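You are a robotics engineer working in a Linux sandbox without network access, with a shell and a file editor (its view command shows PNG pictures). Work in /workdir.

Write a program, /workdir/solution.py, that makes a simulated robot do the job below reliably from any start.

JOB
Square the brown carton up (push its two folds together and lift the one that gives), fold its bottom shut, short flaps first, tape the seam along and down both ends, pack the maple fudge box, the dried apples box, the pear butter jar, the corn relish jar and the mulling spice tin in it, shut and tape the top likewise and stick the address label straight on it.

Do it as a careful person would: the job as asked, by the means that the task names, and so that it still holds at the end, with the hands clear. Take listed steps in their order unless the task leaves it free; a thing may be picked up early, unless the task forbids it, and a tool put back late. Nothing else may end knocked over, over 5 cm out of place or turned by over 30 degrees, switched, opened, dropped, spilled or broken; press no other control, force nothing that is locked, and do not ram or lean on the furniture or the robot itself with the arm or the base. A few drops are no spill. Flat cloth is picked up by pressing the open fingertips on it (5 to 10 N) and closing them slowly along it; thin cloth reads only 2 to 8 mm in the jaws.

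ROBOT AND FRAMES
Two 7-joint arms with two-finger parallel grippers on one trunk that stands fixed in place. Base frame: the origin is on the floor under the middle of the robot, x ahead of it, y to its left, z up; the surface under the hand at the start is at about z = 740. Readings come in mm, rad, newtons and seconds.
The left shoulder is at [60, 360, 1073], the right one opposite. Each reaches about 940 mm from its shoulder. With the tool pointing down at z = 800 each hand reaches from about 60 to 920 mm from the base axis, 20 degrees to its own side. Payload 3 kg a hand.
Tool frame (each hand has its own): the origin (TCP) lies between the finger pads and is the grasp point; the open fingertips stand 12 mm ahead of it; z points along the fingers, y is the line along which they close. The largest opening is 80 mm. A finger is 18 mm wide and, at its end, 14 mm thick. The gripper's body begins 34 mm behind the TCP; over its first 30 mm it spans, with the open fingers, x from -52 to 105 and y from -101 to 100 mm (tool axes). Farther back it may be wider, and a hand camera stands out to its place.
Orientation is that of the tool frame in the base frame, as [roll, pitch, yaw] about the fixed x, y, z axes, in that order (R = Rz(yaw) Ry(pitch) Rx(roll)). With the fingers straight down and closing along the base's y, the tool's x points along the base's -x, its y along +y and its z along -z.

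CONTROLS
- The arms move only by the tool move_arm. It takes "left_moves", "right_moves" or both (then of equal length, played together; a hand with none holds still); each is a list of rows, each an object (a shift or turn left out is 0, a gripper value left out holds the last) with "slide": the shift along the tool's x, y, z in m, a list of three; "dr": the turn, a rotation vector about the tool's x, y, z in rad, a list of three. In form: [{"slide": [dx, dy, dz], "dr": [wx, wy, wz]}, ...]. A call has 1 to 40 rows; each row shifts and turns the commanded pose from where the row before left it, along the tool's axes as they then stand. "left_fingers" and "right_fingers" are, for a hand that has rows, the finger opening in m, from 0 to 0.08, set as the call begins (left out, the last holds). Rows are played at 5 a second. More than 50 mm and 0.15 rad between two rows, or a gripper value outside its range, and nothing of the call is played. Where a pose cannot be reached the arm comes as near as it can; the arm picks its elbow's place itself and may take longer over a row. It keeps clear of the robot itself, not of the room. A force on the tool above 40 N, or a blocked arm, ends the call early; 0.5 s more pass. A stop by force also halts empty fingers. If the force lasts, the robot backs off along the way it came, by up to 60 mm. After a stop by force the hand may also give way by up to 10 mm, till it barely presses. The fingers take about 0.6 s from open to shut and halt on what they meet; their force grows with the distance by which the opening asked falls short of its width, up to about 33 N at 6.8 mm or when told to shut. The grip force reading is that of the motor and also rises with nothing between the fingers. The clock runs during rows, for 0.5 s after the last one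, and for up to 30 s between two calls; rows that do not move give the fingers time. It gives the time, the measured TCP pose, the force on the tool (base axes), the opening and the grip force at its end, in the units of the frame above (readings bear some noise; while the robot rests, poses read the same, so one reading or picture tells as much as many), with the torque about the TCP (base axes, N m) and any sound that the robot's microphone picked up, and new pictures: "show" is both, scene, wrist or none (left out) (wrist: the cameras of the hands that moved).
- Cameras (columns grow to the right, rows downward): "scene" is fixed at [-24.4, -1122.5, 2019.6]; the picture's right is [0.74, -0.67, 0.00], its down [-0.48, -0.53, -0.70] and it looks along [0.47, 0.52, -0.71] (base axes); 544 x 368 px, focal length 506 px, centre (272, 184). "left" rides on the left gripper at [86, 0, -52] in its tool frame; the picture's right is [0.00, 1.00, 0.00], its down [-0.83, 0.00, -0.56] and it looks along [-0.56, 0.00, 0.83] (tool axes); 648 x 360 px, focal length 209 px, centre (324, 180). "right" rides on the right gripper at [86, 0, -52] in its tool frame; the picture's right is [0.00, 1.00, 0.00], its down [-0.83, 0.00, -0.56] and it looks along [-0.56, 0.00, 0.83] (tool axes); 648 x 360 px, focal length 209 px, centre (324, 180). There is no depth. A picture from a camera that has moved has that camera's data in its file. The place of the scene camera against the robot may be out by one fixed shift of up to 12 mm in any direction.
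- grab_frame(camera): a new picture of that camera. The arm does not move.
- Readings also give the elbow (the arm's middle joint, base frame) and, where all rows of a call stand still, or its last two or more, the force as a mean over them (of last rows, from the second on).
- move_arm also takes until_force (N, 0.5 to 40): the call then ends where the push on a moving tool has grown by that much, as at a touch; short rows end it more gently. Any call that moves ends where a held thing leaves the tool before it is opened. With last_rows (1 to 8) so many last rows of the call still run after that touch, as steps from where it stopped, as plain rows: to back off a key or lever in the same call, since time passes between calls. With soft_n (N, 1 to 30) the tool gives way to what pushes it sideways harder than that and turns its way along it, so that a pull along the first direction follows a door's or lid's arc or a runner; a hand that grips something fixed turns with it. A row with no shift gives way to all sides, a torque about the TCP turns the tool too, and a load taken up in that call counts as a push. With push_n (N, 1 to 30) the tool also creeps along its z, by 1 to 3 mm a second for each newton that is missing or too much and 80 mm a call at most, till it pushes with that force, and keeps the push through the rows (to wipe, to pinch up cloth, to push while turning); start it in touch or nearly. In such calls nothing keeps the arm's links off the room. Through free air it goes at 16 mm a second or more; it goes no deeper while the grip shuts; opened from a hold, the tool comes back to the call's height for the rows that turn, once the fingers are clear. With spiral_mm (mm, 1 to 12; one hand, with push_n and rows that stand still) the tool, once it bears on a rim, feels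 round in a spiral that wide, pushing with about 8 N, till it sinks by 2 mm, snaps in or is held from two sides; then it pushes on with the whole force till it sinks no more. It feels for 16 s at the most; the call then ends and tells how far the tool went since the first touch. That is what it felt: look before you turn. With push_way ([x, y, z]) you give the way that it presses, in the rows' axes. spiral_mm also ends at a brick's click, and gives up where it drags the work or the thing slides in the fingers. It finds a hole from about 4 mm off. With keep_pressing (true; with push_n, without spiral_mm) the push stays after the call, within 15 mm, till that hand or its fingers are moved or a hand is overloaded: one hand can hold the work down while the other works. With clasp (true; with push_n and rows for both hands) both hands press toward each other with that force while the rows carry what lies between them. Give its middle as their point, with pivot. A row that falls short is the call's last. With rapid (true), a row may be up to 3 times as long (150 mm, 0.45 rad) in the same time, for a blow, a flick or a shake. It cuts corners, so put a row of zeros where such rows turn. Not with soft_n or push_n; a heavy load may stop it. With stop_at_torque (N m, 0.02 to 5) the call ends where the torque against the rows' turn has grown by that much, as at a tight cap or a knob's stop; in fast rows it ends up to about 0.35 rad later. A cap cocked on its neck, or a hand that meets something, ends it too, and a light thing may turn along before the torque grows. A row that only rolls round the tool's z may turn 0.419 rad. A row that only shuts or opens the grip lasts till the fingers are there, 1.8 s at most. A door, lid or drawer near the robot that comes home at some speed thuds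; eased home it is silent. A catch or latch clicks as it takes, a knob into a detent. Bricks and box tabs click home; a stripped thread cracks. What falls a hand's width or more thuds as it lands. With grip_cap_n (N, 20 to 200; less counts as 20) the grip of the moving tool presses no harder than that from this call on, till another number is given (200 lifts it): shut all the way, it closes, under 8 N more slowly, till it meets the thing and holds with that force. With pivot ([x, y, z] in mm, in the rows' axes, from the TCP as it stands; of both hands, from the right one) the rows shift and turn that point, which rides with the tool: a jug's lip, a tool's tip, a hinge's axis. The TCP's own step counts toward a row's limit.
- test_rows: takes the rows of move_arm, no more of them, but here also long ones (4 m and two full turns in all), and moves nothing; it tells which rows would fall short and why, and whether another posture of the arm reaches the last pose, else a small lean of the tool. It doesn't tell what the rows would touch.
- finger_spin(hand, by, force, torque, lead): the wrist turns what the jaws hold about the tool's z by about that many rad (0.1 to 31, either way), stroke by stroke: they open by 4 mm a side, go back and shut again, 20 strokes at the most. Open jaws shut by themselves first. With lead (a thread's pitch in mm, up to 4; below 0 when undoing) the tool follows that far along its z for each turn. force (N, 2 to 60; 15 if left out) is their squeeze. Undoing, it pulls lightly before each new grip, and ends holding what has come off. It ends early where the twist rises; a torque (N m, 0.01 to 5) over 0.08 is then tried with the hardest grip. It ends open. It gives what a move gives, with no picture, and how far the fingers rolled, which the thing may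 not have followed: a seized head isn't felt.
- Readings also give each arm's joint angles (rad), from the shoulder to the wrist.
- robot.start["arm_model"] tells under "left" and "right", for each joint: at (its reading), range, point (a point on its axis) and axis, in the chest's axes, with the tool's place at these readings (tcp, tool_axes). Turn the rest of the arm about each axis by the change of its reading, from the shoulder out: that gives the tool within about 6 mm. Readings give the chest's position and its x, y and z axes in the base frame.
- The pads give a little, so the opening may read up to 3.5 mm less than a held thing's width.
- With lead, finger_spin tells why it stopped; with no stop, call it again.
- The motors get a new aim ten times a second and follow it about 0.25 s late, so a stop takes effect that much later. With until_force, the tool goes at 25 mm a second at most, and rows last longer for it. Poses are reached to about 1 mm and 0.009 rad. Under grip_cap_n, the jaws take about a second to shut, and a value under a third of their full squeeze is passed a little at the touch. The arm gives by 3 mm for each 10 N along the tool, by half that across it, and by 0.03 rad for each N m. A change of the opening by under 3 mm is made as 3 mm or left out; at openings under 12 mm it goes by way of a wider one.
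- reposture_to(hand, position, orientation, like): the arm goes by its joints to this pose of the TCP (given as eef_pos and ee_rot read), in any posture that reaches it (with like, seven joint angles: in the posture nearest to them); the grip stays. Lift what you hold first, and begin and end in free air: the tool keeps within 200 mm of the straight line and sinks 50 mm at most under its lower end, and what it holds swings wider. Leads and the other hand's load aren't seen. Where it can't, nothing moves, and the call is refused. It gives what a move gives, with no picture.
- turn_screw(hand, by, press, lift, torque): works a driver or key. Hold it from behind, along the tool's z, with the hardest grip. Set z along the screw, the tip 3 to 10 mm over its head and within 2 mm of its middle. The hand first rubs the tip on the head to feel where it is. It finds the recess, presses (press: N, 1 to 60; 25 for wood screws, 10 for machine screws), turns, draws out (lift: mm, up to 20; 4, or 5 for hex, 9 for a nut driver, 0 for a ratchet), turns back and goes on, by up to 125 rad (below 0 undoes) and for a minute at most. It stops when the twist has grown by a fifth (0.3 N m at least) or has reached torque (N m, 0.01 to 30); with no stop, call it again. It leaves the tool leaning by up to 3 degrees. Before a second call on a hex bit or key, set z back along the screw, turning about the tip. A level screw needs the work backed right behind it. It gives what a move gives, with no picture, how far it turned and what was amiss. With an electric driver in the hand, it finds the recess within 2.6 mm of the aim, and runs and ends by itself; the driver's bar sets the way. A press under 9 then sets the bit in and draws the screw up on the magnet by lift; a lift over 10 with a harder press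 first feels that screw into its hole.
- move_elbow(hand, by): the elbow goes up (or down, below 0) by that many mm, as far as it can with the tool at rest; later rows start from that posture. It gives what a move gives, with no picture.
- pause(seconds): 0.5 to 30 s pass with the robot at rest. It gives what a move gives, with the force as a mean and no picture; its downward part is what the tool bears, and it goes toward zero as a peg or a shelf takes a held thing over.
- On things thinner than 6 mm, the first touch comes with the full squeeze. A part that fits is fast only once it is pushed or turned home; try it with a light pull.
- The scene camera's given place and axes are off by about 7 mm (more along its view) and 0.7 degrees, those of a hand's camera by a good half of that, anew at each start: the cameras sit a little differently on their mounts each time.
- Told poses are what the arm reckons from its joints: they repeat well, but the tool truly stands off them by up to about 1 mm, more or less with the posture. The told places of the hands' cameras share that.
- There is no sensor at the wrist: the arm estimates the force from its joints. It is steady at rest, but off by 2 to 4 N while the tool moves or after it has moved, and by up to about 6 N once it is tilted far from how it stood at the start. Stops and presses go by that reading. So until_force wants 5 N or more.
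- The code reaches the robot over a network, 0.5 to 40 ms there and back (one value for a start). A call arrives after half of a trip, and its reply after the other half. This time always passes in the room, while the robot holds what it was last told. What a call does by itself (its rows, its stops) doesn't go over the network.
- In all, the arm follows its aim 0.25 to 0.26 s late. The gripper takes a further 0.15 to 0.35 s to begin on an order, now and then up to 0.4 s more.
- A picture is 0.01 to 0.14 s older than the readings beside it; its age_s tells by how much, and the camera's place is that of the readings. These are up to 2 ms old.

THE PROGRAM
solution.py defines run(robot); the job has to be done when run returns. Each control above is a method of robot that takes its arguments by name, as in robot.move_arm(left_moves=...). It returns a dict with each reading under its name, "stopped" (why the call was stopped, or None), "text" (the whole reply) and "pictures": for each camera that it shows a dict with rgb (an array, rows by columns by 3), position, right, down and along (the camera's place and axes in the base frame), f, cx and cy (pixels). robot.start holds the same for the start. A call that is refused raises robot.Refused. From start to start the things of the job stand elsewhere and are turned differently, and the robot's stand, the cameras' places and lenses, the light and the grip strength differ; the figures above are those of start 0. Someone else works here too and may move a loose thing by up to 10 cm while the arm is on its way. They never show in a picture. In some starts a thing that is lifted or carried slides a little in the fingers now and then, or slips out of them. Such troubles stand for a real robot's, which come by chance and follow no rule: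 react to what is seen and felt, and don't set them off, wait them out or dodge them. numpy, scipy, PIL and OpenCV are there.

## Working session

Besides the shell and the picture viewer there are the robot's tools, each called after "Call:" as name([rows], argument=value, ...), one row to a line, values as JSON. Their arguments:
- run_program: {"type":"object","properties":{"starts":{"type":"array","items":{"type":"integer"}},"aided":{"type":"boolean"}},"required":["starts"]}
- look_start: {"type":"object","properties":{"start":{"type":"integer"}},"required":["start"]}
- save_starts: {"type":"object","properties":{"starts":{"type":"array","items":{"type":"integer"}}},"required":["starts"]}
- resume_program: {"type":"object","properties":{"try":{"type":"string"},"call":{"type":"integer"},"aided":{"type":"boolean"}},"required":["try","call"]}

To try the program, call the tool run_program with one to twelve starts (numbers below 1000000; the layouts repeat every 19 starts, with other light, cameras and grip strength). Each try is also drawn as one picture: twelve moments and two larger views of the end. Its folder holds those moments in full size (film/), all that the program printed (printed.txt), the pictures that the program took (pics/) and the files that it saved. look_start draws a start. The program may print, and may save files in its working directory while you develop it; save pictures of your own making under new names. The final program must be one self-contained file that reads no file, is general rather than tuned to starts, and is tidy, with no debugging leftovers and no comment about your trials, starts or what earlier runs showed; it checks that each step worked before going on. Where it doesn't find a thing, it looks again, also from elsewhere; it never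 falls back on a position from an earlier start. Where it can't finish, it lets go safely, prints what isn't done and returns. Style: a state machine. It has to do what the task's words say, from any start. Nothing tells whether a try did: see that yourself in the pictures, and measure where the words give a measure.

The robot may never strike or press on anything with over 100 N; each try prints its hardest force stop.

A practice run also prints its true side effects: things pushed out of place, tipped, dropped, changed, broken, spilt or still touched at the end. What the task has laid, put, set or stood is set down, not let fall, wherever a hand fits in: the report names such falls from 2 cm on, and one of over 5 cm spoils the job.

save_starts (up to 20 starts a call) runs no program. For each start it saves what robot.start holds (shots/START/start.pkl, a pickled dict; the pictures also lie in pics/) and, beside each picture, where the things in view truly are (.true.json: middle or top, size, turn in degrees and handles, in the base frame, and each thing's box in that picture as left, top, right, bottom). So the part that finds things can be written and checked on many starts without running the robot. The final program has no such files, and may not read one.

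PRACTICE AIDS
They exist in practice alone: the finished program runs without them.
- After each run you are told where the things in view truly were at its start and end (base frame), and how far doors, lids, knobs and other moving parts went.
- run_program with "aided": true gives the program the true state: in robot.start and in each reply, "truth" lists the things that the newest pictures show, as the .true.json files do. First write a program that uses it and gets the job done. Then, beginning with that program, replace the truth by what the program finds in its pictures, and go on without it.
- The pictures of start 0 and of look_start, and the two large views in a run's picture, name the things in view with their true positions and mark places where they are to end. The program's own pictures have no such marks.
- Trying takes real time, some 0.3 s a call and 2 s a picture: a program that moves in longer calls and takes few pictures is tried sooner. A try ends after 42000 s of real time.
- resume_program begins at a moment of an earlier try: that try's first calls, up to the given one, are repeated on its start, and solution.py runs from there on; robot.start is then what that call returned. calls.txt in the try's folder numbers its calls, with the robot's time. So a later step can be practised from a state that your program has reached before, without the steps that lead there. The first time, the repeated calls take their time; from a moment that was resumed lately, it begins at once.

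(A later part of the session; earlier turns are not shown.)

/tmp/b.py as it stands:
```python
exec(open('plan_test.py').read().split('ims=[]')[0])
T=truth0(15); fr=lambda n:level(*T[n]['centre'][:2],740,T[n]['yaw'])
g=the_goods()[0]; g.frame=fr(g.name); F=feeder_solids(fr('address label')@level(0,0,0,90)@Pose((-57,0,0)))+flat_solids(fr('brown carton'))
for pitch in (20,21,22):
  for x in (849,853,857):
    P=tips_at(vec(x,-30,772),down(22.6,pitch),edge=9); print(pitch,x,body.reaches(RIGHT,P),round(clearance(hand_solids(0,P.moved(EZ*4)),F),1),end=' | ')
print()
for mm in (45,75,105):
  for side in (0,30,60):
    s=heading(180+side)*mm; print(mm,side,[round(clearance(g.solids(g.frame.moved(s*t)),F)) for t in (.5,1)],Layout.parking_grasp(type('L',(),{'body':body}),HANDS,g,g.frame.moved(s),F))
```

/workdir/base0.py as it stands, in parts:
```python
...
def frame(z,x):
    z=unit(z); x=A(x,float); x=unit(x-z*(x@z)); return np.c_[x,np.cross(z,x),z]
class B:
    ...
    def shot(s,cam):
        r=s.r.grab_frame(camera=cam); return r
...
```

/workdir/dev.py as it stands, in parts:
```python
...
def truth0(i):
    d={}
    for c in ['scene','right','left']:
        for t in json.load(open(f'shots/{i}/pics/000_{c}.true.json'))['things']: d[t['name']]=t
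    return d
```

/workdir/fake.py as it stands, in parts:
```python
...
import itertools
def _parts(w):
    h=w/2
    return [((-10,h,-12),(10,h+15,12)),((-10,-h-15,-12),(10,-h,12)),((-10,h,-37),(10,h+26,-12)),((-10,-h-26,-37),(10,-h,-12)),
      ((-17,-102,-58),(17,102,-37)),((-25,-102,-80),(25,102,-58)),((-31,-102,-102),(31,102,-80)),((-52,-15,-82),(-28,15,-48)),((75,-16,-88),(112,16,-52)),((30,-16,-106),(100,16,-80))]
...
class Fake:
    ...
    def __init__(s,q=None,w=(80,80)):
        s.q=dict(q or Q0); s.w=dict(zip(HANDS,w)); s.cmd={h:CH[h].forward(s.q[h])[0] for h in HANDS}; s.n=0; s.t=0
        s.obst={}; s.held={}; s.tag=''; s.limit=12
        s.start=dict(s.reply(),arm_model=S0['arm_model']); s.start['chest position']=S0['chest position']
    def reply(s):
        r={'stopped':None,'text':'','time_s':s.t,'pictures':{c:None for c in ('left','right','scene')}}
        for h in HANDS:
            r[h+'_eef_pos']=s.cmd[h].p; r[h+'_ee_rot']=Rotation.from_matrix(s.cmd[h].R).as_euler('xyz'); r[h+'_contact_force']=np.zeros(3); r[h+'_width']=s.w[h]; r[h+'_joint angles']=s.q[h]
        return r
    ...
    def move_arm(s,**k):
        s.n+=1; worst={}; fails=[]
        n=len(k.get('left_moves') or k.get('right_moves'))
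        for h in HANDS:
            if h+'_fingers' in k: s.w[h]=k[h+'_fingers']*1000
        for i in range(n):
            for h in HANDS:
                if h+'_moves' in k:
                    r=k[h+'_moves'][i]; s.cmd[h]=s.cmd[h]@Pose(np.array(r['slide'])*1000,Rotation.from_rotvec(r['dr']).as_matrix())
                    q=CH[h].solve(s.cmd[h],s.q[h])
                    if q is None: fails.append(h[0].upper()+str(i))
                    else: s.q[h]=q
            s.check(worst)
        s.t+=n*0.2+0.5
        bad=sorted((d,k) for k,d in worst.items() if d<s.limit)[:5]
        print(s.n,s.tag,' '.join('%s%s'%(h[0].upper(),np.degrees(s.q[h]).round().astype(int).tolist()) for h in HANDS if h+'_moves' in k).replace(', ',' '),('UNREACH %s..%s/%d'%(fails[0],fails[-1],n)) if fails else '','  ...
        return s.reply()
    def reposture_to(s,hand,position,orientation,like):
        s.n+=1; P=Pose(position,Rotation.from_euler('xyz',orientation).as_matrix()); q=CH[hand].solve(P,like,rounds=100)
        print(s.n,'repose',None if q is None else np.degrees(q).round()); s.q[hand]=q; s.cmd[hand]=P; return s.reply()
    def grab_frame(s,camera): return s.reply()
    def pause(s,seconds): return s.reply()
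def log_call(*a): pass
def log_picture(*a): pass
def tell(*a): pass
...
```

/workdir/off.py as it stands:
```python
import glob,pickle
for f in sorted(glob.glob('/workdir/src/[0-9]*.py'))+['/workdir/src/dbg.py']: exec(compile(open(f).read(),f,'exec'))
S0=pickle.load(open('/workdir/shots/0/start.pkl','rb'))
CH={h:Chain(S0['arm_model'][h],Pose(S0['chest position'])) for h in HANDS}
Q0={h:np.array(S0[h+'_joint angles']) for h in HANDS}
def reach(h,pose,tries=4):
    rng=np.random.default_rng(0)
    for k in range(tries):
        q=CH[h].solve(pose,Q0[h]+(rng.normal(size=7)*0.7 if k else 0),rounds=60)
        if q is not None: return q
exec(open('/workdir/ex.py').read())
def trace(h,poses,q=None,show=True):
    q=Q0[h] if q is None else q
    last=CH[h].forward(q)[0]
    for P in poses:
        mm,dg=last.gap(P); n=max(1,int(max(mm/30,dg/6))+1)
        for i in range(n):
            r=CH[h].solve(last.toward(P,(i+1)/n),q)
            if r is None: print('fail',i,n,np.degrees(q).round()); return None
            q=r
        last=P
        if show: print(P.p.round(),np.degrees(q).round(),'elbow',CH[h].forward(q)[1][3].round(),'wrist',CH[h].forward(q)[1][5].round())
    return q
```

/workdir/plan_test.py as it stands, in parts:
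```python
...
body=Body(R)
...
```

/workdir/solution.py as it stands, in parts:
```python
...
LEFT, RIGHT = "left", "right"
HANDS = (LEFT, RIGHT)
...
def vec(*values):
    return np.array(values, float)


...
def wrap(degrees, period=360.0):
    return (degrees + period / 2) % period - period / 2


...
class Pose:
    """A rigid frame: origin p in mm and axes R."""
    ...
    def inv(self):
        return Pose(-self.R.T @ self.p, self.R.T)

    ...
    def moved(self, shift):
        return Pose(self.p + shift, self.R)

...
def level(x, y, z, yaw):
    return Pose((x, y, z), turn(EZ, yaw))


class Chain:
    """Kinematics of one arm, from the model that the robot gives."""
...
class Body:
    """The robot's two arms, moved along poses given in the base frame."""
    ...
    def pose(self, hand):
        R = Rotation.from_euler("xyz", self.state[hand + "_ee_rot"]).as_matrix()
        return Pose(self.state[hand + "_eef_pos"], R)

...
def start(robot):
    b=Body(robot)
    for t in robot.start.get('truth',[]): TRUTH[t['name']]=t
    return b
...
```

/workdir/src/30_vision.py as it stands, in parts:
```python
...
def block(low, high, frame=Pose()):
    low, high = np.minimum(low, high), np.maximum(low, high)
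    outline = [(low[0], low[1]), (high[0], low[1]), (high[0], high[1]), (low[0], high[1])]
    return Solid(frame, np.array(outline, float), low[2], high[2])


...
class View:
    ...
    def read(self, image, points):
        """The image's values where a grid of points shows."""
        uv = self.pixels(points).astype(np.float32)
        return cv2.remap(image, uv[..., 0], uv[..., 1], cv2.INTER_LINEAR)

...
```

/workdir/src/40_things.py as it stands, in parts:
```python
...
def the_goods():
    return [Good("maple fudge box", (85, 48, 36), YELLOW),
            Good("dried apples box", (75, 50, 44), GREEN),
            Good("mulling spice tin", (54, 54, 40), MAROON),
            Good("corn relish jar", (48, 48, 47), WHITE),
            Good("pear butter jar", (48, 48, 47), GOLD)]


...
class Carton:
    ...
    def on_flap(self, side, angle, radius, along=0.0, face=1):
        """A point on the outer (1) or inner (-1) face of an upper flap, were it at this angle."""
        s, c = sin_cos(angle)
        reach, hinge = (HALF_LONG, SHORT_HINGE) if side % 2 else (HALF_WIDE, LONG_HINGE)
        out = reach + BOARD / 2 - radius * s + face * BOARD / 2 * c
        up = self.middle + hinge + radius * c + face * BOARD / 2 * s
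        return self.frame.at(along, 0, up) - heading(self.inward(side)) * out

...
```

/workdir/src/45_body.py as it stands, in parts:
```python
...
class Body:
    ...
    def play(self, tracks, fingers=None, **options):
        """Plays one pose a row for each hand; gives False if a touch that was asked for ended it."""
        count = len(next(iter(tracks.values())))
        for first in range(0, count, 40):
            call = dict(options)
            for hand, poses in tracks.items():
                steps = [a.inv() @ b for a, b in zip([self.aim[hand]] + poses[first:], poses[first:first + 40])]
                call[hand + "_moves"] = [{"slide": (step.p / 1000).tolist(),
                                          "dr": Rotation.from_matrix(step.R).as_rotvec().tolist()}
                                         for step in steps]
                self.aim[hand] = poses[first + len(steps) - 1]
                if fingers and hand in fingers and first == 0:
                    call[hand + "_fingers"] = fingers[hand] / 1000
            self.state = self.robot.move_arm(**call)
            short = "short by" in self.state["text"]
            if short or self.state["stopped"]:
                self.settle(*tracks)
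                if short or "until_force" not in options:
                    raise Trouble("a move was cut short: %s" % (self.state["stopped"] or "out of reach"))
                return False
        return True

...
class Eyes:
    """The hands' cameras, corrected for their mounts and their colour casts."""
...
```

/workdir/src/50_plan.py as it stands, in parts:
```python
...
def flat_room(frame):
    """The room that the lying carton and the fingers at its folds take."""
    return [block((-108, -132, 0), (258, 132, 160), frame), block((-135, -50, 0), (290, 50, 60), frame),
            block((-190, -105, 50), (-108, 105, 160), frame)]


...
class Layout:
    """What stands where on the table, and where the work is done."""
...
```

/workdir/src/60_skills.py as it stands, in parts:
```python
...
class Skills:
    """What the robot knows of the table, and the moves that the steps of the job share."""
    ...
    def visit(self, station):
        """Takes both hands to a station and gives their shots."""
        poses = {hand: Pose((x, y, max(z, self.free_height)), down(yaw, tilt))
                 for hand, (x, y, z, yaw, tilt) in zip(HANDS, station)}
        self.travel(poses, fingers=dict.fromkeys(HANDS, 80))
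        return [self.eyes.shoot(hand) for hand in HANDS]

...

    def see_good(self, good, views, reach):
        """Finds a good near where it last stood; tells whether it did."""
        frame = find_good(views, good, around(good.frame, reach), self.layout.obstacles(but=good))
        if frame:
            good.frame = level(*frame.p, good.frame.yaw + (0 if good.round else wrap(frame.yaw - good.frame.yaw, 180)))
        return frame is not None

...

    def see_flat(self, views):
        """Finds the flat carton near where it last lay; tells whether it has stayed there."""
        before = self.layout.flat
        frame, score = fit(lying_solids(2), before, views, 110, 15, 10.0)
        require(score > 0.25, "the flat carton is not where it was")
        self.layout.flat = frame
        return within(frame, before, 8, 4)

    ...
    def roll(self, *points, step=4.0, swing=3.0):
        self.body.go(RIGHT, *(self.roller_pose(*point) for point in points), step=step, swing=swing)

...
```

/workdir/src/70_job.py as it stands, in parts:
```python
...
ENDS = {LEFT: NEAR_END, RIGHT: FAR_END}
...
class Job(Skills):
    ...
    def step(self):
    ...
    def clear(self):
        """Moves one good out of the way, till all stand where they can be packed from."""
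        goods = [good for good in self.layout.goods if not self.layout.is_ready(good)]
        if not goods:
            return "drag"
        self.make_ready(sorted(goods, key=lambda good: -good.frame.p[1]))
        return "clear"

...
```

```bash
    def stand(self):
        """Holds the carton by a flap, bends it past square so that it stays open, and stands it up."""
        layout, body = self.layout, self.body

        def pinch(inside):
            flat = layout.flat
            return Pose(flat.at(35, inside - LONG_HINGE - FLAP, 2), axes(flat.R[:, 1], -flat.R[:, 0]))

        body.go(LEFT, body.aim[LEFT].raised(900), pinch(-60).raised(900), pinch(-45), opening=28)
        body.settle(LEFT)
        before = layout.flat
        self.opened = self.see_lying(self.eyes.look(*HANDS), self.opened + np.array([-4, 0, 4]))
        require(pinch(10 + TIP).p[0] < layout.front - 2, "the flap does not stand out over the table's edge")
        require(body.go(LEFT, pinch(-25), pinch(10), step=8, until_force=10), "the fingers met the flap's edge")
        require(2 < body.grip(LEFT, 0) < 6, "the flap is not in the jaws")
        outward = layout.flat.R[:, 0]
        first = self.lifting_fold(self.opened).moved(outward * 15)
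        body.go(RIGHT, first.moved(outward * 15 + EZ * 60), first, step=20, opening=60)
        angles = [*np.arange(self.opened, 135, 5), *np.arange(135, 64, -5)]
        body.go(RIGHT, *map(self.lifting_fold, angles), step=15)
        body.go(RIGHT, body.aim[RIGHT].moved(outward * 50), body.aim[RIGHT].moved(outward * 130 + EZ * 80))
        self.opened = self.see_lying(self.eyes.look(RIGHT), np.arange(45, 100, 6))
        require(self.opened > 60, "the carton does not stay open")
        self.stand_by(RIGHT)

        grip, hinge = body.aim[LEFT], -outward
        body.shift(LEFT, EZ * 80, step=12)
        body.go(LEFT, *(Pose(grip.p + shift, turn(hinge, angle) @ grip.R)
                        for shift, angle in (((16, 30, 208), 45), ((36, 50, 288), 90))), step=15, swing=4)
        site = level(*layout.work_site.p, FIRST_YAW)
        self.carton = Carton(site, self.opened)

        def hanging(height, lean):
            return Pose(site.at(-17, 74, height), turn(site.R[:, 0], lean) @ down(FIRST_YAW + 178))

        body.go(LEFT, hanging(285, 3), step=15, swing=5)
        require(body.width(LEFT) > 2, "the carton has slipped out")
        body.go(LEFT, hanging(258, 3), hanging(251, 0), step=4, until_force=8)
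        body.grip(LEFT, 30)
        body.go(LEFT, hanging(330, 0))
        return "bottom_short"

    # ---- shutting

    def bottom_short(self):
        """Pushes both short flaps down at once, which also brings the carton square."""
        carton, body = self.carton, self.body

        def pushing(inside, height, tilt=55):
            return {hand: tips_at(carton.on_flap(end, 0, height, face=0) + heading(carton.inward(end)) * inside,
                                  down(carton.inward(end), tilt), inset=8) for hand, end in ENDS.items()}

        self.watch(skews=range(-4, 5))
        if not self.approach(pushing(-60, 110, 20), dict.fromkeys(HANDS, 40)):
            return "bottom_short"
        body.together([pushing(-60, 110, 20), pushing(-40, 55)], step=20)
        body.together([pushing(*key) for key in ((-10, 55), (10, 53), (22, 46), (24, 30), (24, 15), (24, 0))], step=8)
        body.together([pushing(24, 30), pushing(-30, 70), pushing(-60, 130, 20)], step=20)
        carton.skew, carton.upper = 88, [0, 55, 0, 55]
        self.watch(dict.fromkeys(ENDS.values(), (0, 90)), range(-2, 3))
        require(min(carton.upper[end] for end in ENDS.values()) > 40, "a short flap has not stayed down")
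        require(abs(carton.skew - 90) < 8, "the carton is not square")
        self.done.add("square the carton up")
        return "turn"

    def turn(self):
        """Turns the carton so that its seam points at the robot."""
        if within(self.carton.frame, self.layout.work_site, 14, 5):
            return "long_flaps"
        self.carry_by_flap(RIGHT_SIDE, self.layout.work_site)
        self.watch()
        return "turn"

    def long_flaps(self):
        """Folds the long flaps over the short ones, and leaves the left hand on them."""
        carton, body = self.carton, self.body
        folded_out = carton.upper[RIGHT_SIDE] < -30

        def over_short_flaps(height):
            return tips_at(carton.over(0, -42, height), down(carton.frame.yaw + 90))

        def right_flap(keys):
            return [self.on_flap(RIGHT_SIDE, *key, -28) for key in keys]

        def hook(angle, radius):
            finger = carton.frame.R[:, 1] * (40 + np.clip(angle / 3, 0, 4))
            return tips_at(carton.on_flap(LEFT_SIDE, angle, radius, 62) + finger,
                           down(carton.inward(NEAR_END), 28), edge=9)

        if not self.approach({LEFT: over_short_flaps(110), RIGHT: right_flap([(-50, 170, 40)])[0]},
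                             {LEFT: 80, RIGHT: 70}):
            return "long_flaps"
        way_in = [(-95, 120, 55), (-98, 58, 60)] if folded_out else [(-30, 100, 65), (-22, 64, 75)]
        body.follow({LEFT: [over_short_flaps(110), over_short_flaps(55)], RIGHT: right_flap(way_in)}, step=30)
        body.go(LEFT, over_short_flaps(-7), step=8)
        keys = [(-75, 56, 62), (-50, 58, 68), (-25, 62, 74)] if folded_out else []
        keys += [(0, 66, 78), (15, 64, 78), (30, 62, 78), (45, 58, 78), (62, 52, 82), (78, 46, 86), (94, 42, 89)]
        body.go(RIGHT, *right_flap(keys), step=6)
        body.go(LEFT, over_short_flaps(60), over_short_flaps(120), step=20)
        if folded_out:
            def left_flap(keys):
                return [self.on_flap(LEFT_SIDE, *key, 20) for key in keys]

            body.go(LEFT, *left_flap([(-40, 170, 20), (-95, 120, 50), (-98, 58, 55)]), step=30)
            body.go(LEFT, *left_flap([(angle, 56, 55) for angle in (-75, -50, -25, 0, 25)] + [(50, 52, 55)]), step=8)
            body.go(LEFT, *left_flap([(0, 80, 50), (-10, 130, 30)]), step=30)
        body.go(LEFT, hook(-8, 125), hook(-20, 66), step=30)
        body.go(LEFT, *(hook(*key) for key in ((0, 64), (20, 60), (45, 52), (70, 44), (92, 40))), step=6)
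        across = carton.frame.R[:, 1]
        body.go(RIGHT, *(body.aim[RIGHT].moved(EZ * 8 + across * out) for out in (3, 73)), step=30)
        body.shift(LEFT, EZ * -7, step=4)
        carton.upper = list(SHUT)
        body.travel({RIGHT: self.watch_pose(RIGHT)}, TABLE + carton.top + 100, fingers={RIGHT: 80})
        self.see_carton(self.eyes.look(*HANDS), dict.fromkeys(SIDES.values(), (-30, 93)))
        require(min(carton.upper) > 78, "a long flap is not down")
        carton.upper = list(SHUT)
        self.done.add("fold the top shut" if carton.lower == SHUT else "fold the bottom shut")
        return "tape"

    def tape(self):
        """Runs the tape up the far end, along the seam and down the near end."""
        carton, body = self.carton, self.body
        seam, across, _ = carton.frame.R.T

        def holding(y, height):
            return tips_at(carton.over(30, y, height), down(carton.inward(LEFT_SIDE), 55), edge=9)

        self.stand_by(RIGHT)
        self.take_gun()
        self.roll((-190, 40, -15), (-140, -52, -22), step=16, swing=4)
        body.settle(RIGHT)
        self.gun_sits_well()
        far, _ = self.bear_on((-117, -52), -22, (1, 0), 4.5)
        self.roll((far, -50, -22), (far, -4, -22), (far, 9, -22), (far + 6, 16, -18), (far + 16, 16, -10))
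        self.gun_sits_well()
        _, high = self.bear_on((far + 16, 9), -10, (0, -1), 3.3)
        self.roll((far + 110, high, -10), step=5)

        body.shift(LEFT, EZ * 35 + seam * 20, step=8)
        body.settle(LEFT)
        body.shift(LEFT, seam * 20 - across * 140, opening=20)
        body.go(LEFT, holding(-110, 40), holding(-62, 12), step=30)
        body.go(LEFT, holding(-62, -5), step=4)

        self.gun_sits_well()
        near = far + 236.5
        self.roll((near - 80, high, 0), (near - 40, high, 12), (near - 16, high + 1, 22), (near - 3, high + 1, 30),
                  (near + 7, 2, 40), (near + 8, -8, 50), (near + 5, -15, 55))
        near, _ = self.bear_on((near - 4, -16), 55, (-1, 0), 3.5)
        self.roll((near, -56, 55))
        for lean in (44, 39, 35, 31, 27):
            self.roll((near + (44 - lean) * 0.3, -56, lean), swing=2)
            if body.heard("snap"):
                break
        else:
            raise Trouble("the tape has not been cut")
        self.roll((150, -56, lean), step=5)
        self.roll((200, 0, 30), step=12)
        body.shift(LEFT, EZ * 40, step=8)
        self.stand_by(LEFT)
        self.roll((180, 100, 20), (0, 100, 0), (-150, 100, 0), step=25, swing=6)
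        self.return_gun()
        self.stand_by(RIGHT)
        self.watch()
        self.done.add("tape the top" if carton.lower == SHUT else "tape the bottom")
        return "label" if carton.lower == SHUT else "flip"

    def flip(self):
        """Takes the carton between the fingertips of both hands and rolls it over."""
        carton, body = self.carton, self.body
        low, dip, squeeze = 104.0, 16.0, -4.0
        high = carton.top - BOARD / 2 - low
        if not self.approach(clasp(carton.frame, 250, 0, 55, 70), dict.fromkeys(HANDS, 80)):
            return "flip"
        start, goal = carton.frame, self.layout.work_site
        body.together([clasp(start, 190, 0, 35, 45), clasp(start, low + 30, 0, dip + 4, 20),
                       clasp(start, low, 0, dip, 12)], step=15)
        body.settle(*HANDS)
        body.together([clasp(start, low, 0, dip, squeeze)], step=4)
        body.together([clasp(start, low + 40, 0, dip, squeeze)], step=6)
        body.together([clasp(start.toward(goal, min(1, rolled / 60)),
                             np.interp(rolled, (0, 40, 100, 180), (low + 40, 190, 180, high + 40)),
                             rolled, np.interp(rolled, (0, 90), (dip, -dip)), squeeze)
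                       for rolled in range(10, 181, 10)], step=12, swing=4)
        body.together([clasp(goal, high, 180, -dip, squeeze)], step=6)
        body.together([clasp(goal, high, 180, -dip, 10)], step=4)
        carton.frame, carton.upper, carton.lower = goal, list(STRAIGHT), SHUT
        body.together([clasp(goal, 150, 180, -25, 50), clasp(goal, 300, 180, -55, 110)])
        self.stand_by(*HANDS)
        self.watch()
        return "fold_out"

    def fold_out(self):
        """Bends the long flaps outward, so that a hand fits into the carton."""
        carton, body = self.carton, self.body

        def spreading(angle, radius):
            edge = np.interp(angle, (-100, -50), (-9, 9))
            return {hand: tips_at(carton.on_flap(side, angle, radius, face=-1), down(carton.inward(side), 15), edge)
                    for hand, side in SIDES.items()}

        if not self.approach(spreading(6, 115), dict.fromkeys(HANDS, 60)):
            return "fold_out"
        body.together([spreading(6, 115), spreading(8, 60)], step=15)
        body.together([spreading(*key) for key in ((0, 60), (-20, 58), (-45, 55), (-70, 52), (-90, 50),
                                                   (-105, 48), (-120, 46), (-135, 45), (-155, 45))], step=6)
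        body.together([spreading(*key) for key in ((-120, 50), (-90, 55), (-60, 70), (-50, 130))], step=10)
        carton.upper = [-78, 0, -78, 0]
        self.watch(dict.fromkeys(SIDES.values(), (-110, 10)))
        require(max(carton.upper[side] for side in SIDES.values()) < -62, "a long flap has not stayed out")
        return "pack"

    def pack(self):
        """Puts the next good into the carton."""
        carton, body = self.carton, self.body
        good = next((good for good in self.layout.goods if not good.packed), None)
        if good is None:
            self.done.add("pack the goods")
            return "top_short"
        grasp = self.layout.packing_grasp(good, self.carton_room())
        if grasp is None:
            self.make_ready([good])
            return "pack"
        if not self.take(LEFT, good, grasp):
            return "pack"
        x, y, pitch = SLOTS[good.name]
        end = FAR_END if x > 0 else NEAR_END
        lowest = 82 + abs(pitch) / 4

        def over_slot(height):
            outward = np.interp(height, (lowest, lowest + 14), (0, 6)) if good.round else 0
            pose = grasp_pose(good, carton.frame @ Pose((x, y - outward, 0)), grasp._replace(yaw=carton.inward(end)))
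            return pose.raised(TABLE + height)

        body.shift(LEFT, EZ * 25, step=8)
        self.travel({LEFT: over_slot(self.free_height - TABLE), RIGHT: self.watch_pose(RIGHT)}, step=25)
        self.still_holds(LEFT)
        self.see_carton(self.eyes.look(RIGHT))
        body.go(LEFT, over_slot(self.free_height - TABLE), over_slot(175), step=20)
        require(body.go(LEFT, over_slot(lowest + 14), over_slot(lowest), step=5, until_force=8)
                or body.pose(LEFT).p[2] < TABLE + lowest + 6, "the %s does not go in" % good.name)
        self.still_holds(LEFT)
        body.grip(LEFT, good.width + 4, grip_cap_n=200)
        del self.held[LEFT]
        good.packed = True
        body.go(LEFT, body.aim[LEFT].raised(TABLE + 125), step=10)
        body.go(LEFT, body.aim[LEFT].raised(self.free_height))
        self.eyes.look(LEFT)
        return "pack"

    def top_short(self):
        """Folds the short flaps down from above, so far that they stay low."""
        carton, body = self.carton, self.body

        def pushing(angle, radius):
            return {hand: self.on_flap(end, angle, radius, 12 if hand == LEFT else 4) for hand, end in ENDS.items()}

        self.watch(dict.fromkeys(SIDES.values(), (-110, -40)))
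        if not self.approach(pushing(-10, 115), dict.fromkeys(HANDS, 50)):
            return "top_short"
        body.together([pushing(-10, 115), pushing(-14, 60)], step=15)
        body.together([pushing(*key) for key in ((0, 58), (20, 56), (45, 50), (70, 42), (90, 34),
                                                 (105, 30), (120, 30))], step=6)
        body.together([pushing(*key) for key in ((90, 28), (40, 40), (-10, 80), (-15, 130))], step=15)
        carton.upper[FAR_END] = carton.upper[NEAR_END] = 55
        self.watch(dict.fromkeys(ENDS.values(), (0, 90)))
        require(min(carton.upper[end] for end in ENDS.values()) > 35, "a short flap has not stayed down")
        return "long_flaps"

    # ---- the label

    def label(self):
        """Peels the label off its feeder, lays it along the seam and wipes it down."""
        layout, carton, body = self.layout, self.carton, self.body
        lane = hand_solids(20, nip(layout.label, -8, LABEL_HIGH + 18)) + hand_solids(20, nip(layout.label, 11, LABEL_HIGH))
        if clearance(lane, self.carton_room()) < 10:
            sites = (level(layout.front + 110, y, TABLE, 180) for y in range(-100, -400, -15))
            self.draw_by_top(next(site for site in sites if clearance(lane, carton.solids(site)) > 28))
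            self.watch()
            return "label"
        self.stand_by(RIGHT)
        self.travel({LEFT: nip(layout.label, -50, LABEL_HIGH + 90, 45)}, fingers={LEFT: 20})
        sheet = layout.label.moved(EZ * LABEL_HIGH)
        body.go(LEFT, nip(sheet, -20, 45), step=20)
        body.go(LEFT, nip(sheet, -8, 18), nip(sheet, 11, 0), step=5)
        body.grip(LEFT, 0)
        peeled = [nip(sheet, 23 + run - (11 + run) / 2, (11 + run) * 0.866) for run in (30, 60, 95)]
        body.go(LEFT, *peeled, nip(sheet, 40, 130), step=4)
        place = carton.frame @ level(LABEL_LONG / 2, -28, carton.top, 180)
        body.go(LEFT, nip(sheet, 40, 160), nip(place, 42, 120), step=20, swing=4)
        body.settle(LEFT)
        body.go(LEFT, *(nip(place, *key) for key in ((42, 70), (38, 60), (28, 45), (20, 28), (15, 18))), step=4)
        body.grip(LEFT, 8)
        body.go(LEFT, nip(place, -10, 20), step=4)
        body.go(LEFT, nip(place, -40, 60), step=8)
        return "wipe"

    def wipe(self):
        """Presses the label down from its middle to both ends."""
        carton, body = self.carton, self.body

        def finger(x, height):
            return tips_at(carton.over(x, -28, height), down(carton.inward(NEAR_END), 30), edge=9)

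        body.go(LEFT, finger(60, 70), finger(0, 25), opening=0)
        for opening in (0, 26, 48):
            body.grip(LEFT, opening)
            for end in (-1, 1):
                body.go(LEFT, finger(0, 8), finger(0, -3), finger(end * 60, -3), step=5)
                body.go(LEFT, finger(end * 60, 14), finger(0, 14), step=20)
        body.go(LEFT, finger(0, 80))
        self.watch()
        self.done.add("stick the label on")
        return "finish"

    def finish(self):
        self.stand_by(*HANDS)


def run(robot):
    job = Job(robot)
    while job.state:
        job.step()
E
python3 - <<'E'
s=open('/workdir/src/45_body.py').read()
s=s.replace('''    def go(self, hand''','''    def together(self, keys, **options):
        """Moves both hands through a list of {hand: pose}."""
        return self.follow({hand: [key[hand] for key in keys] for hand in HANDS}, **options)

    def go(self, hand''')
s=s.replace("self.mount[hand] = self.mount[hand] @ mounts[hand]","self.mount[hand] = self.mount[hand] @ mounts[hand]")
open('/workdir/src/45_body.py','w').write(s)
E
grep -h -i "short" runs/052_start9/log.txt | head -2 | cut -c1-400; cat runs/057_start19/log.txt | head -3
```

```text
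  #8 t=390 L[ 684 -128  978] e[-0.9 20.2 -1.5]/1.6 F[ 1.2 -0.6  1.1] w0.0 left hand out of reach, approached as far as the arm can: row 27 (row 27: the arm is stretched; short by 21.0 mm and 0.017 rad)
  #9 t=391 L[ 682 -139  902] e[-2.2  8.9 42.1]/0.7 F[ 1.9 -0.6  0.5] w0.0 left hand out of reach, approached as far as the arm can: row 5 (row 5: the arm is stretched; short by 9.0 mm and 0.0 rad)
  #1 t=3 L[ 620  150 1010] e[ 0.  -0.3 -0.3]/0.3 F[-2.9  0.6  1.8] w80.1 R[ 621 -380 1010] e[ 0.8  0.1 -0.5]/0.0 F[ 0.6 -0.1  0.2] w80.1 
  #2 picture left
  #3 picture right
```

```bash
cd /workdir; grep '^ARM_MODEL' src/dbg.py > /tmp/arm.txt; cat > src/dbg.py <<'E'


# ---------------------------------------------------------------- debugging
import io, pickle, base64, zlib, time, traceback
np.set_printoptions(precision=1, suppress=True, linewidth=200)
CHECKPOINT, STOP_AT, HOOK = None, (), None
TRUTH, NOW, RECORDS = {}, {}, []
def log(*a):
    with open("log.txt", "a") as f: print(*a, file=f)
def short(n):
    w = n.split()[2:]
    return ("k" if w[0] == "back" else w[0][0]) + w[1][0]
class Spy:
    def __init__(s, robot, n=0):
        s.robot, s.n, s.start, s.Refused, s.t, s.last = robot, n, robot.start, robot.Refused, 0, ""
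    def __getattr__(s, name):
        def call(**k):
            try: r = getattr(s.robot, name)(**k)
            finally: s.n += 1
            s.t = r.get("time_s", s.t)
            if name == "grab_frame":
                if s.last != name: NOW.clear()
                for t in r.get("truth", []): TRUTH[t["name"]] = NOW[t["name"]] = t
                r["pictures"][k["camera"]]["n"] = s.n
            else:
                out = "  #%d t=%.0f" % (s.n, s.t) + (" repose" if name == "reposture_to" else "")
                for h in HANDS:
                    if h + "_moves" in k or k.get("hand") == h:
                        p = np.array(r[h + "_eef_pos"])
                        out += " %s%s e%s F%s w%.1f" % (h[0].upper(), np.round(p).astype(int), p - s.body.aim[h].p, np.array(r[h + "_contact_force"]), r[h + "_width"])
                known = ("time_s", "left_", "right_", "chest", "left joints", "right joints", "stops so far")
                log(out, " | ".join(l for l in r["text"].split("\n") if not l.startswith(known))[:260])
            s.last = name
            return r
        return call
class Packer(pickle.Pickler):
    def persistent_id(s, o):
        if isinstance(o, Spy): return "SPY"
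        if isinstance(o, type) and o.__name__ in globals() and o.__module__ == Pose.__module__: return o.__name__
def pack_obj(o):
    f = io.BytesIO(); Packer(f).dump(o); return zlib.compress(f.getvalue())
def unpack_obj(b, spy=None):
    u = pickle.Unpickler(io.BytesIO(zlib.decompress(b))); u.persistent_load = lambda k: spy if k == "SPY" else globals()[k]
    return u.load()
_develop = Eyes.develop
def develop(s, shot):
    v = _develop(s, shot); v.meta = (shot[1].get("n"), shot[0], v.frame, s.gain[shot[0]], np.packbits(v.free)); return v
Eyes.develop = develop
def flaps_now():
    return " ".join(sorted("%s%d" % (short(n), t["now"]) for n, t in NOW.items() if "now" in t and n.startswith("brown carton") and t["now"] != 0))
def off(name, frame, key="centre"):
    t = NOW.get(name)
    return "-" if not t else "%s yaw%+.0f tilt%d" % (frame.inv() @ vec(*(t[key][0] if key == "handles" else t[key])), wrap(t["yaw"] - frame.yaw, 180), t["tilt"])
SCORE = [0]
_fit = fit
def fit(*a, **k):
    r = _fit(*a, **k); SCORE[0] = r[1]; return r
def spy_on(name, tell):
    inner = getattr(Skills, name)
    def outer(s, *a, **k):
        views = next(x for x in a if isinstance(x, list) and isinstance(x[0], View)); t0 = time.process_time()
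        rec = dict(kind=name, state=s.state, views=[v.meta for v in views], args=copy.deepcopy([x for x in a if x is not views]), carton=copy.deepcopy(s.carton), flat=s.layout.flat, gun=s.layout.gun, truth=dict(NOW))
        RECORDS.append(rec)
        try:
            r = inner(s, *a, **k); return r
        finally:
            rec["after"] = copy.deepcopy(s.carton)
            log(" >#%d %s %s sc%.2f %.1fs" % (s.body.robot.n, name, tell(s, *a), SCORE[0], time.process_time() - t0))
    setattr(Skills, name, outer)
spy_on("see_good", lambda s, g, *a: "%s %s true %s" % (g.name[:5], g.frame.p[:2], off(g.name, g.frame)))
for _n in ("see_flat", "see_lying"): spy_on(_n, lambda s, *a: "%s %.1f true %s %s" % (s.layout.flat.p[:2], s.layout.flat.yaw, off("brown carton", s.layout.flat), flaps_now()))
spy_on("see_gun", lambda s, *a: "%s %.1f true %s" % (s.layout.gun.p[:2], s.layout.gun.yaw, off("red tape gun", s.layout.gun, "handles")))
spy_on("see_carton", lambda s, *a: "%s %.1f sk%d %s true %s %s" % (s.carton.frame.p[:2], s.carton.frame.yaw, s.carton.skew, np.array(s.carton.upper, int), off("brown carton", s.carton.frame), flaps_now()))
_handle = Skills.see_handle
def see_handle(s):
    r = _handle(s); log(" >#%d handle %s true %s" % (s.body.robot.n, r, off("red tape gun", s.body.pose(RIGHT), "handles"))); return r
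Skills.see_handle = see_handle
def run(robot):
    if CHECKPOINT:
        spy = Spy(robot, CHECKPOINT[0]); job = unpack_obj(base64.b64decode(CHECKPOINT[1]), spy)
    else:
        spy = Spy(robot); job = Job(spy)
    spy.body = job.body
    if HOOK: HOOK(job)
    while job.state and job.state not in STOP_AT:
        state = job.state; t0 = time.time()
        log("== %s #%d t=%.0f" % (state, spy.n, spy.t))
        try: job.step()
        except Exception: print(traceback.format_exc()[-900:]); job.state = None
        if state == "survey" and job.layout:
            L = job.layout; NOW.update(TRUTH)
            log(" > edges", L.front, L.left, "sites", L.flat_site.p[:2], L.work_site.p[:2], "label", off("address label", L.label), "flat", off("brown carton", L.flat), "gun", off("red tape gun", L.gun, "handles"), *[off(g.name, g.frame)[:12] for g in L.goods])
        if job.state:
            job.body.state = {k: v for k, v in job.body.state.items() if k not in ("pictures", "truth")}
            open("ck_%d_%s.bin" % (spy.n, job.state), "wb").write(pack_obj(job))
        open("seen.bin", "wb").write(pack_obj(RECORDS))
        log("   (%.0f s)" % (time.time() - t0))
    print("ended after %s #%d t=%.0f" % (state, spy.n, spy.t))
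E
cat > mk.sh <<'E'
#!/bin/bash
# mk.sh [stop states, comma separated | -] [checkpoint file | -] [extra file]
cd /workdir; cat src/[0-9]*.py src/dbg.py > solution.py
[ -n "$1" ] && [ "$1" != "-" ] && echo "STOP_AT = '$1'.split(',')" >> solution.py
if [ -n "$2" ] && [ "$2" != "-" ]; then f=$(ls $2 | head -1); n=$(basename $f | cut -d_ -f2); echo "CHECKPOINT = ($n, '$(base64 -w0 $f)')" >> solution.py; echo "resume $(basename $(dirname $f)) call $n"; fi
[ -n "$3" ] && cat $3 >> solution.py
python3 -c "import ast;ast.parse(open('solution.py').read())"
E
cat > offline.py <<'E'
"""runs the job on a stand-in robot with perfect perception; tells reach and clearances"""
import glob,pickle,sys,time
from dev import truth0
for f in sorted(glob.glob('/workdir/src/[0-9]*.py')): exec(compile(open(f).read(),f,'exec'))
np.set_printoptions(precision=0,suppress=True,linewidth=200)
S0=pickle.load(open('/workdir/shots/0/start.pkl','rb'))
CH={h:Chain(S0['arm_model'][h],Pose(S0['chest position'])) for h in HANDS}
Q0={h:np.array(S0[h+'_joint angles']) for h in HANDS}
src=open('/workdir/fake.py').read(); exec(src[src.index('def _parts'):src.index('def log_call')].replace("print(s.n,s.tag,","(fails or bad or s.loud) and print(' ',s.n,s.tag,").replace("print(s.n,'repose',None if q is None else np.degrees(q).round()); ",""))
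Fake.loud=False
class Never(Exception): pass
Fake.Refused=Never
EDGE={0:(540,350),1:(540,350),8:(540,300),9:(540,300),11:(540,300),10:(540,350),13:(590,450),17:(590,450),12:(540,450),15:(540,450),18:(540,450)}
def require(c,m): pass
Eyes.look=lambda s,*h:[]
Eyes.shoot=lambda s,h:None
Body.heard=lambda s,x:True
for n in ('see_good','see_flat','see_carton','see_gun','gun_sits_well'): setattr(Skills,n,lambda *a,**k:True)
Skills.see_lying=lambda s,v,a:75 if a[0]>40 else 23
Skills.see_handle=lambda s:np.zeros(3)
Skills.bear_on=lambda s,p,lean,way,lag:(s.roll((*p,lean)),vec(*p)+vec(*way)*2)[1]
def draw_out(s,good,hand,pose,shift,_d=Skills.draw_out): _d(s,good,hand,pose,shift); good.frame=good.frame.moved(shift/2)
Skills.draw_out=draw_out
def simulate(i,limit=3,loud=()):
    T=truth0(i); fr=lambda n:level(*T[n]['centre'][:2],740,T[n]['yaw'])
    r=Fake(); r.limit=limit; job=Job(r); goods=the_goods()
    for g in goods: g.frame=fr(g.name)
    r.tag='survey'
    for st in STATIONS[:3]: job.visit(st)
    L=job.layout=Layout(job.body,EDGE.get(i,(540,400)),fr('address label')@level(0,0,0,90)@Pose((-57,0,0)),level(720,-690,740,10),fr('brown carton'),goods)
    print('LAYOUT',i,L.work_site.p[:2]); job.state='clear'
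    while job.state:
        r.tag=job.state; r.loud=job.state in loud
        r.obst={'table':(Pose(),(L.front,-1000,700),(1200,L.left,740)),'feeder':(L.label,(0,-59,0),(141,59,75))}
        if job.state in('drag','square','stand'): del r.obst['table']
        if job.state in('label',): del r.obst['feeder']
        if job.state not in('clear','pack'):
            for g in goods:
                if not g.packed: r.obst[g.name[:3]]=(g.frame,(-g.length/2,-g.width/2,0),(g.length/2,g.width/2,g.height))
        job.step()
    print('   t',round(r.t),'calls',r.n)
E
echo "exec(open('offline.py').read()); simulate(9)" > /tmp/b.py; time python3 - < /tmp/b.py 2>&1 | cut -c1-200 | head -70
```

```text
/workdir/src/45_body.py:73: UserWarning: Gimbal lock detected. Setting third angle to zero since it is not possible to uniquely determine all angles.
  self.state = self.robot.move_arm(**call)
LAYOUT 9 [636. -70.]
   t 763 calls 297
real	0m19.262s
user	0m19.300s
sys	0m0.076s
```

```bash
cd /workdir; echo "import warnings; warnings.simplefilter('ignore'); exec(open('offline.py').read())
for i in range(0,19,2): simulate(i)" > /tmp/b.py; sed 's/range(0,/range(1,/' /tmp/b.py > /tmp/c.py; (python3 - < /tmp/b.py > /tmp/b.out 2>&1 &  python3 - < /tmp/c.py > /tmp/c.out 2>&1; wait); cat /tmp/b.out /tmp/c.out | sed 's/ [LR]\[[-0-9 ]*\]//g' | cut -c1-150 | grep -v '^   t' | head -90
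```

```text
LAYOUT 0 [636. -70.]
  64 square  Lcam-map:-10
  65 square  Lcam-map:-10
LAYOUT 2 [631. -95.]
  25 clear  Lbody1-feeder:0
  26 clear  Lbody1-feeder:0
  27 clear  Lbody1-feeder:0
  55 square  Lcam-map:-13
  56 square  Lcam-map:-13
LAYOUT 4 [636. -70.]
LAYOUT 6 [ 616. -155.]
  27 clear  Rfing-feeder:0
  28 clear  Rbody1-feeder:0
  67 square  Lcam-pea:-2
  68 square  Lcam-pea:-10 Lcam-cor:-4
  69 square  Lcam-pea:-10 Lcam-cor:-4
  70 square  Lcam-pea:1
LAYOUT 8 [ 636. -100.]
LAYOUT 10 [636. -70.]
  81 square  Lcam-map:-10
  82 square  Lcam-map:-10
LAYOUT 12 [631. -75.]
  7 clear  Lfing-feeder:1
  160 flip  Lbracket-cor:2
LAYOUT 14 [631. -70.]
LAYOUT 16 [636. -70.]
LAYOUT 18 [636. -70.]
LAYOUT 1 [626. -70.]
  68 square  Lcam-map:-2
  69 square  Lcam-map:-2
LAYOUT 3 [616. -70.]
LAYOUT 5 [636. -70.]
LAYOUT 7 [616. -70.]
LAYOUT 9 [636. -70.]
LAYOUT 11 [ 636. -120.]
  25 clear  Lbody1-feeder:0
  26 clear  Lbody1-feeder:0
  27 clear  Lbody1-feeder:0
  64 square  Lcam-pea:-2
  65 square  Lcam-pea:-2
  66 square  Lcam-pea:2
LAYOUT 13 [666. -75.]
  16 clear  Lfing-feeder:-6
  17 clear  Lbody1-feeder:0
  97 tape UNREACH R29..R30/37 
  135 flip  Lbody3-feeder:2
  210 top_short UNREACH R13..R13/14 
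  211 top_short UNREACH R0..R0/8 
  234 tape UNREACH R28..R29/36 
LAYOUT 15 [ 626. -130.]
  28 clear  Rbody1-feeder:1
  152 flip  Lbody3-feeder:2
LAYOUT 17 [666. -75.]
  7 clear  Lbody1-feeder:1 Lfing-feeder:2
  8 clear  Lbody1-feeder:1
  110 tape UNREACH R29..R30/37 
  223 top_short UNREACH R13..R13/14 
  224 top_short UNREACH R0..R0/8 
  247 tape UNREACH R28..R29/36 
```

```bash
cd /workdir; python3 - <<'E'
s=open('src/50_plan.py').read()
s=s.replace("block((-190, -105, 50), (-108, 105, 160), frame)]","block((-190, -105, 50), (-108, 105, 160), frame), block((-245, -18, 15), (-108, 18, 160), frame)]")
open('src/50_plan.py','w').write(s)
s=open('src/70_job.py').read()
s=s.replace("self.roll((-190, 40, -15), (-140, -52, -22)","self.roll((-165, 40, -10), (-140, -52, -22)")
s=s.replace('''            return {hand: self.on_flap(end, angle, radius, 12 if hand == LEFT else 4) for hand, end in ENDS.items()}
''','''            return {LEFT: self.on_flap(NEAR_END, angle, radius, 12),
                    RIGHT: self.on_flap(FAR_END, angle, radius, np.interp(angle, (-15, 20), (-4, 4)))}
''')
open('src/70_job.py','w').write(s)
E
echo "import warnings; warnings.simplefilter('ignore'); exec(open('offline.py').read())
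for i in (13,0,6,9,8): simulate(i)" > /tmp/b.py;  python3 - < /tmp/b.py | sed 's/ [LR]\[[-0-9 ]*\]//g' | cut -c1-150; ./mk.sh
```

```text
LAYOUT 13 [666. -75.]
  16 clear  Lfing-feeder:-6
  17 clear  Lbody1-feeder:0
  135 flip  Lbody3-feeder:2
   t 780 calls 305
LAYOUT 0 [636. -70.]
   t 815 calls 323
LAYOUT 6 [ 616. -155.]
  27 clear  Rfing-feeder:0
  28 clear  Rbody1-feeder:0
  68 square  Lcam-cor:-4
  69 square  Lcam-cor:-4
   t 809 calls 319
LAYOUT 9 [636. -70.]
   t 763 calls 297
LAYOUT 8 [ 636. -100.]
   t 817 calls 323
```

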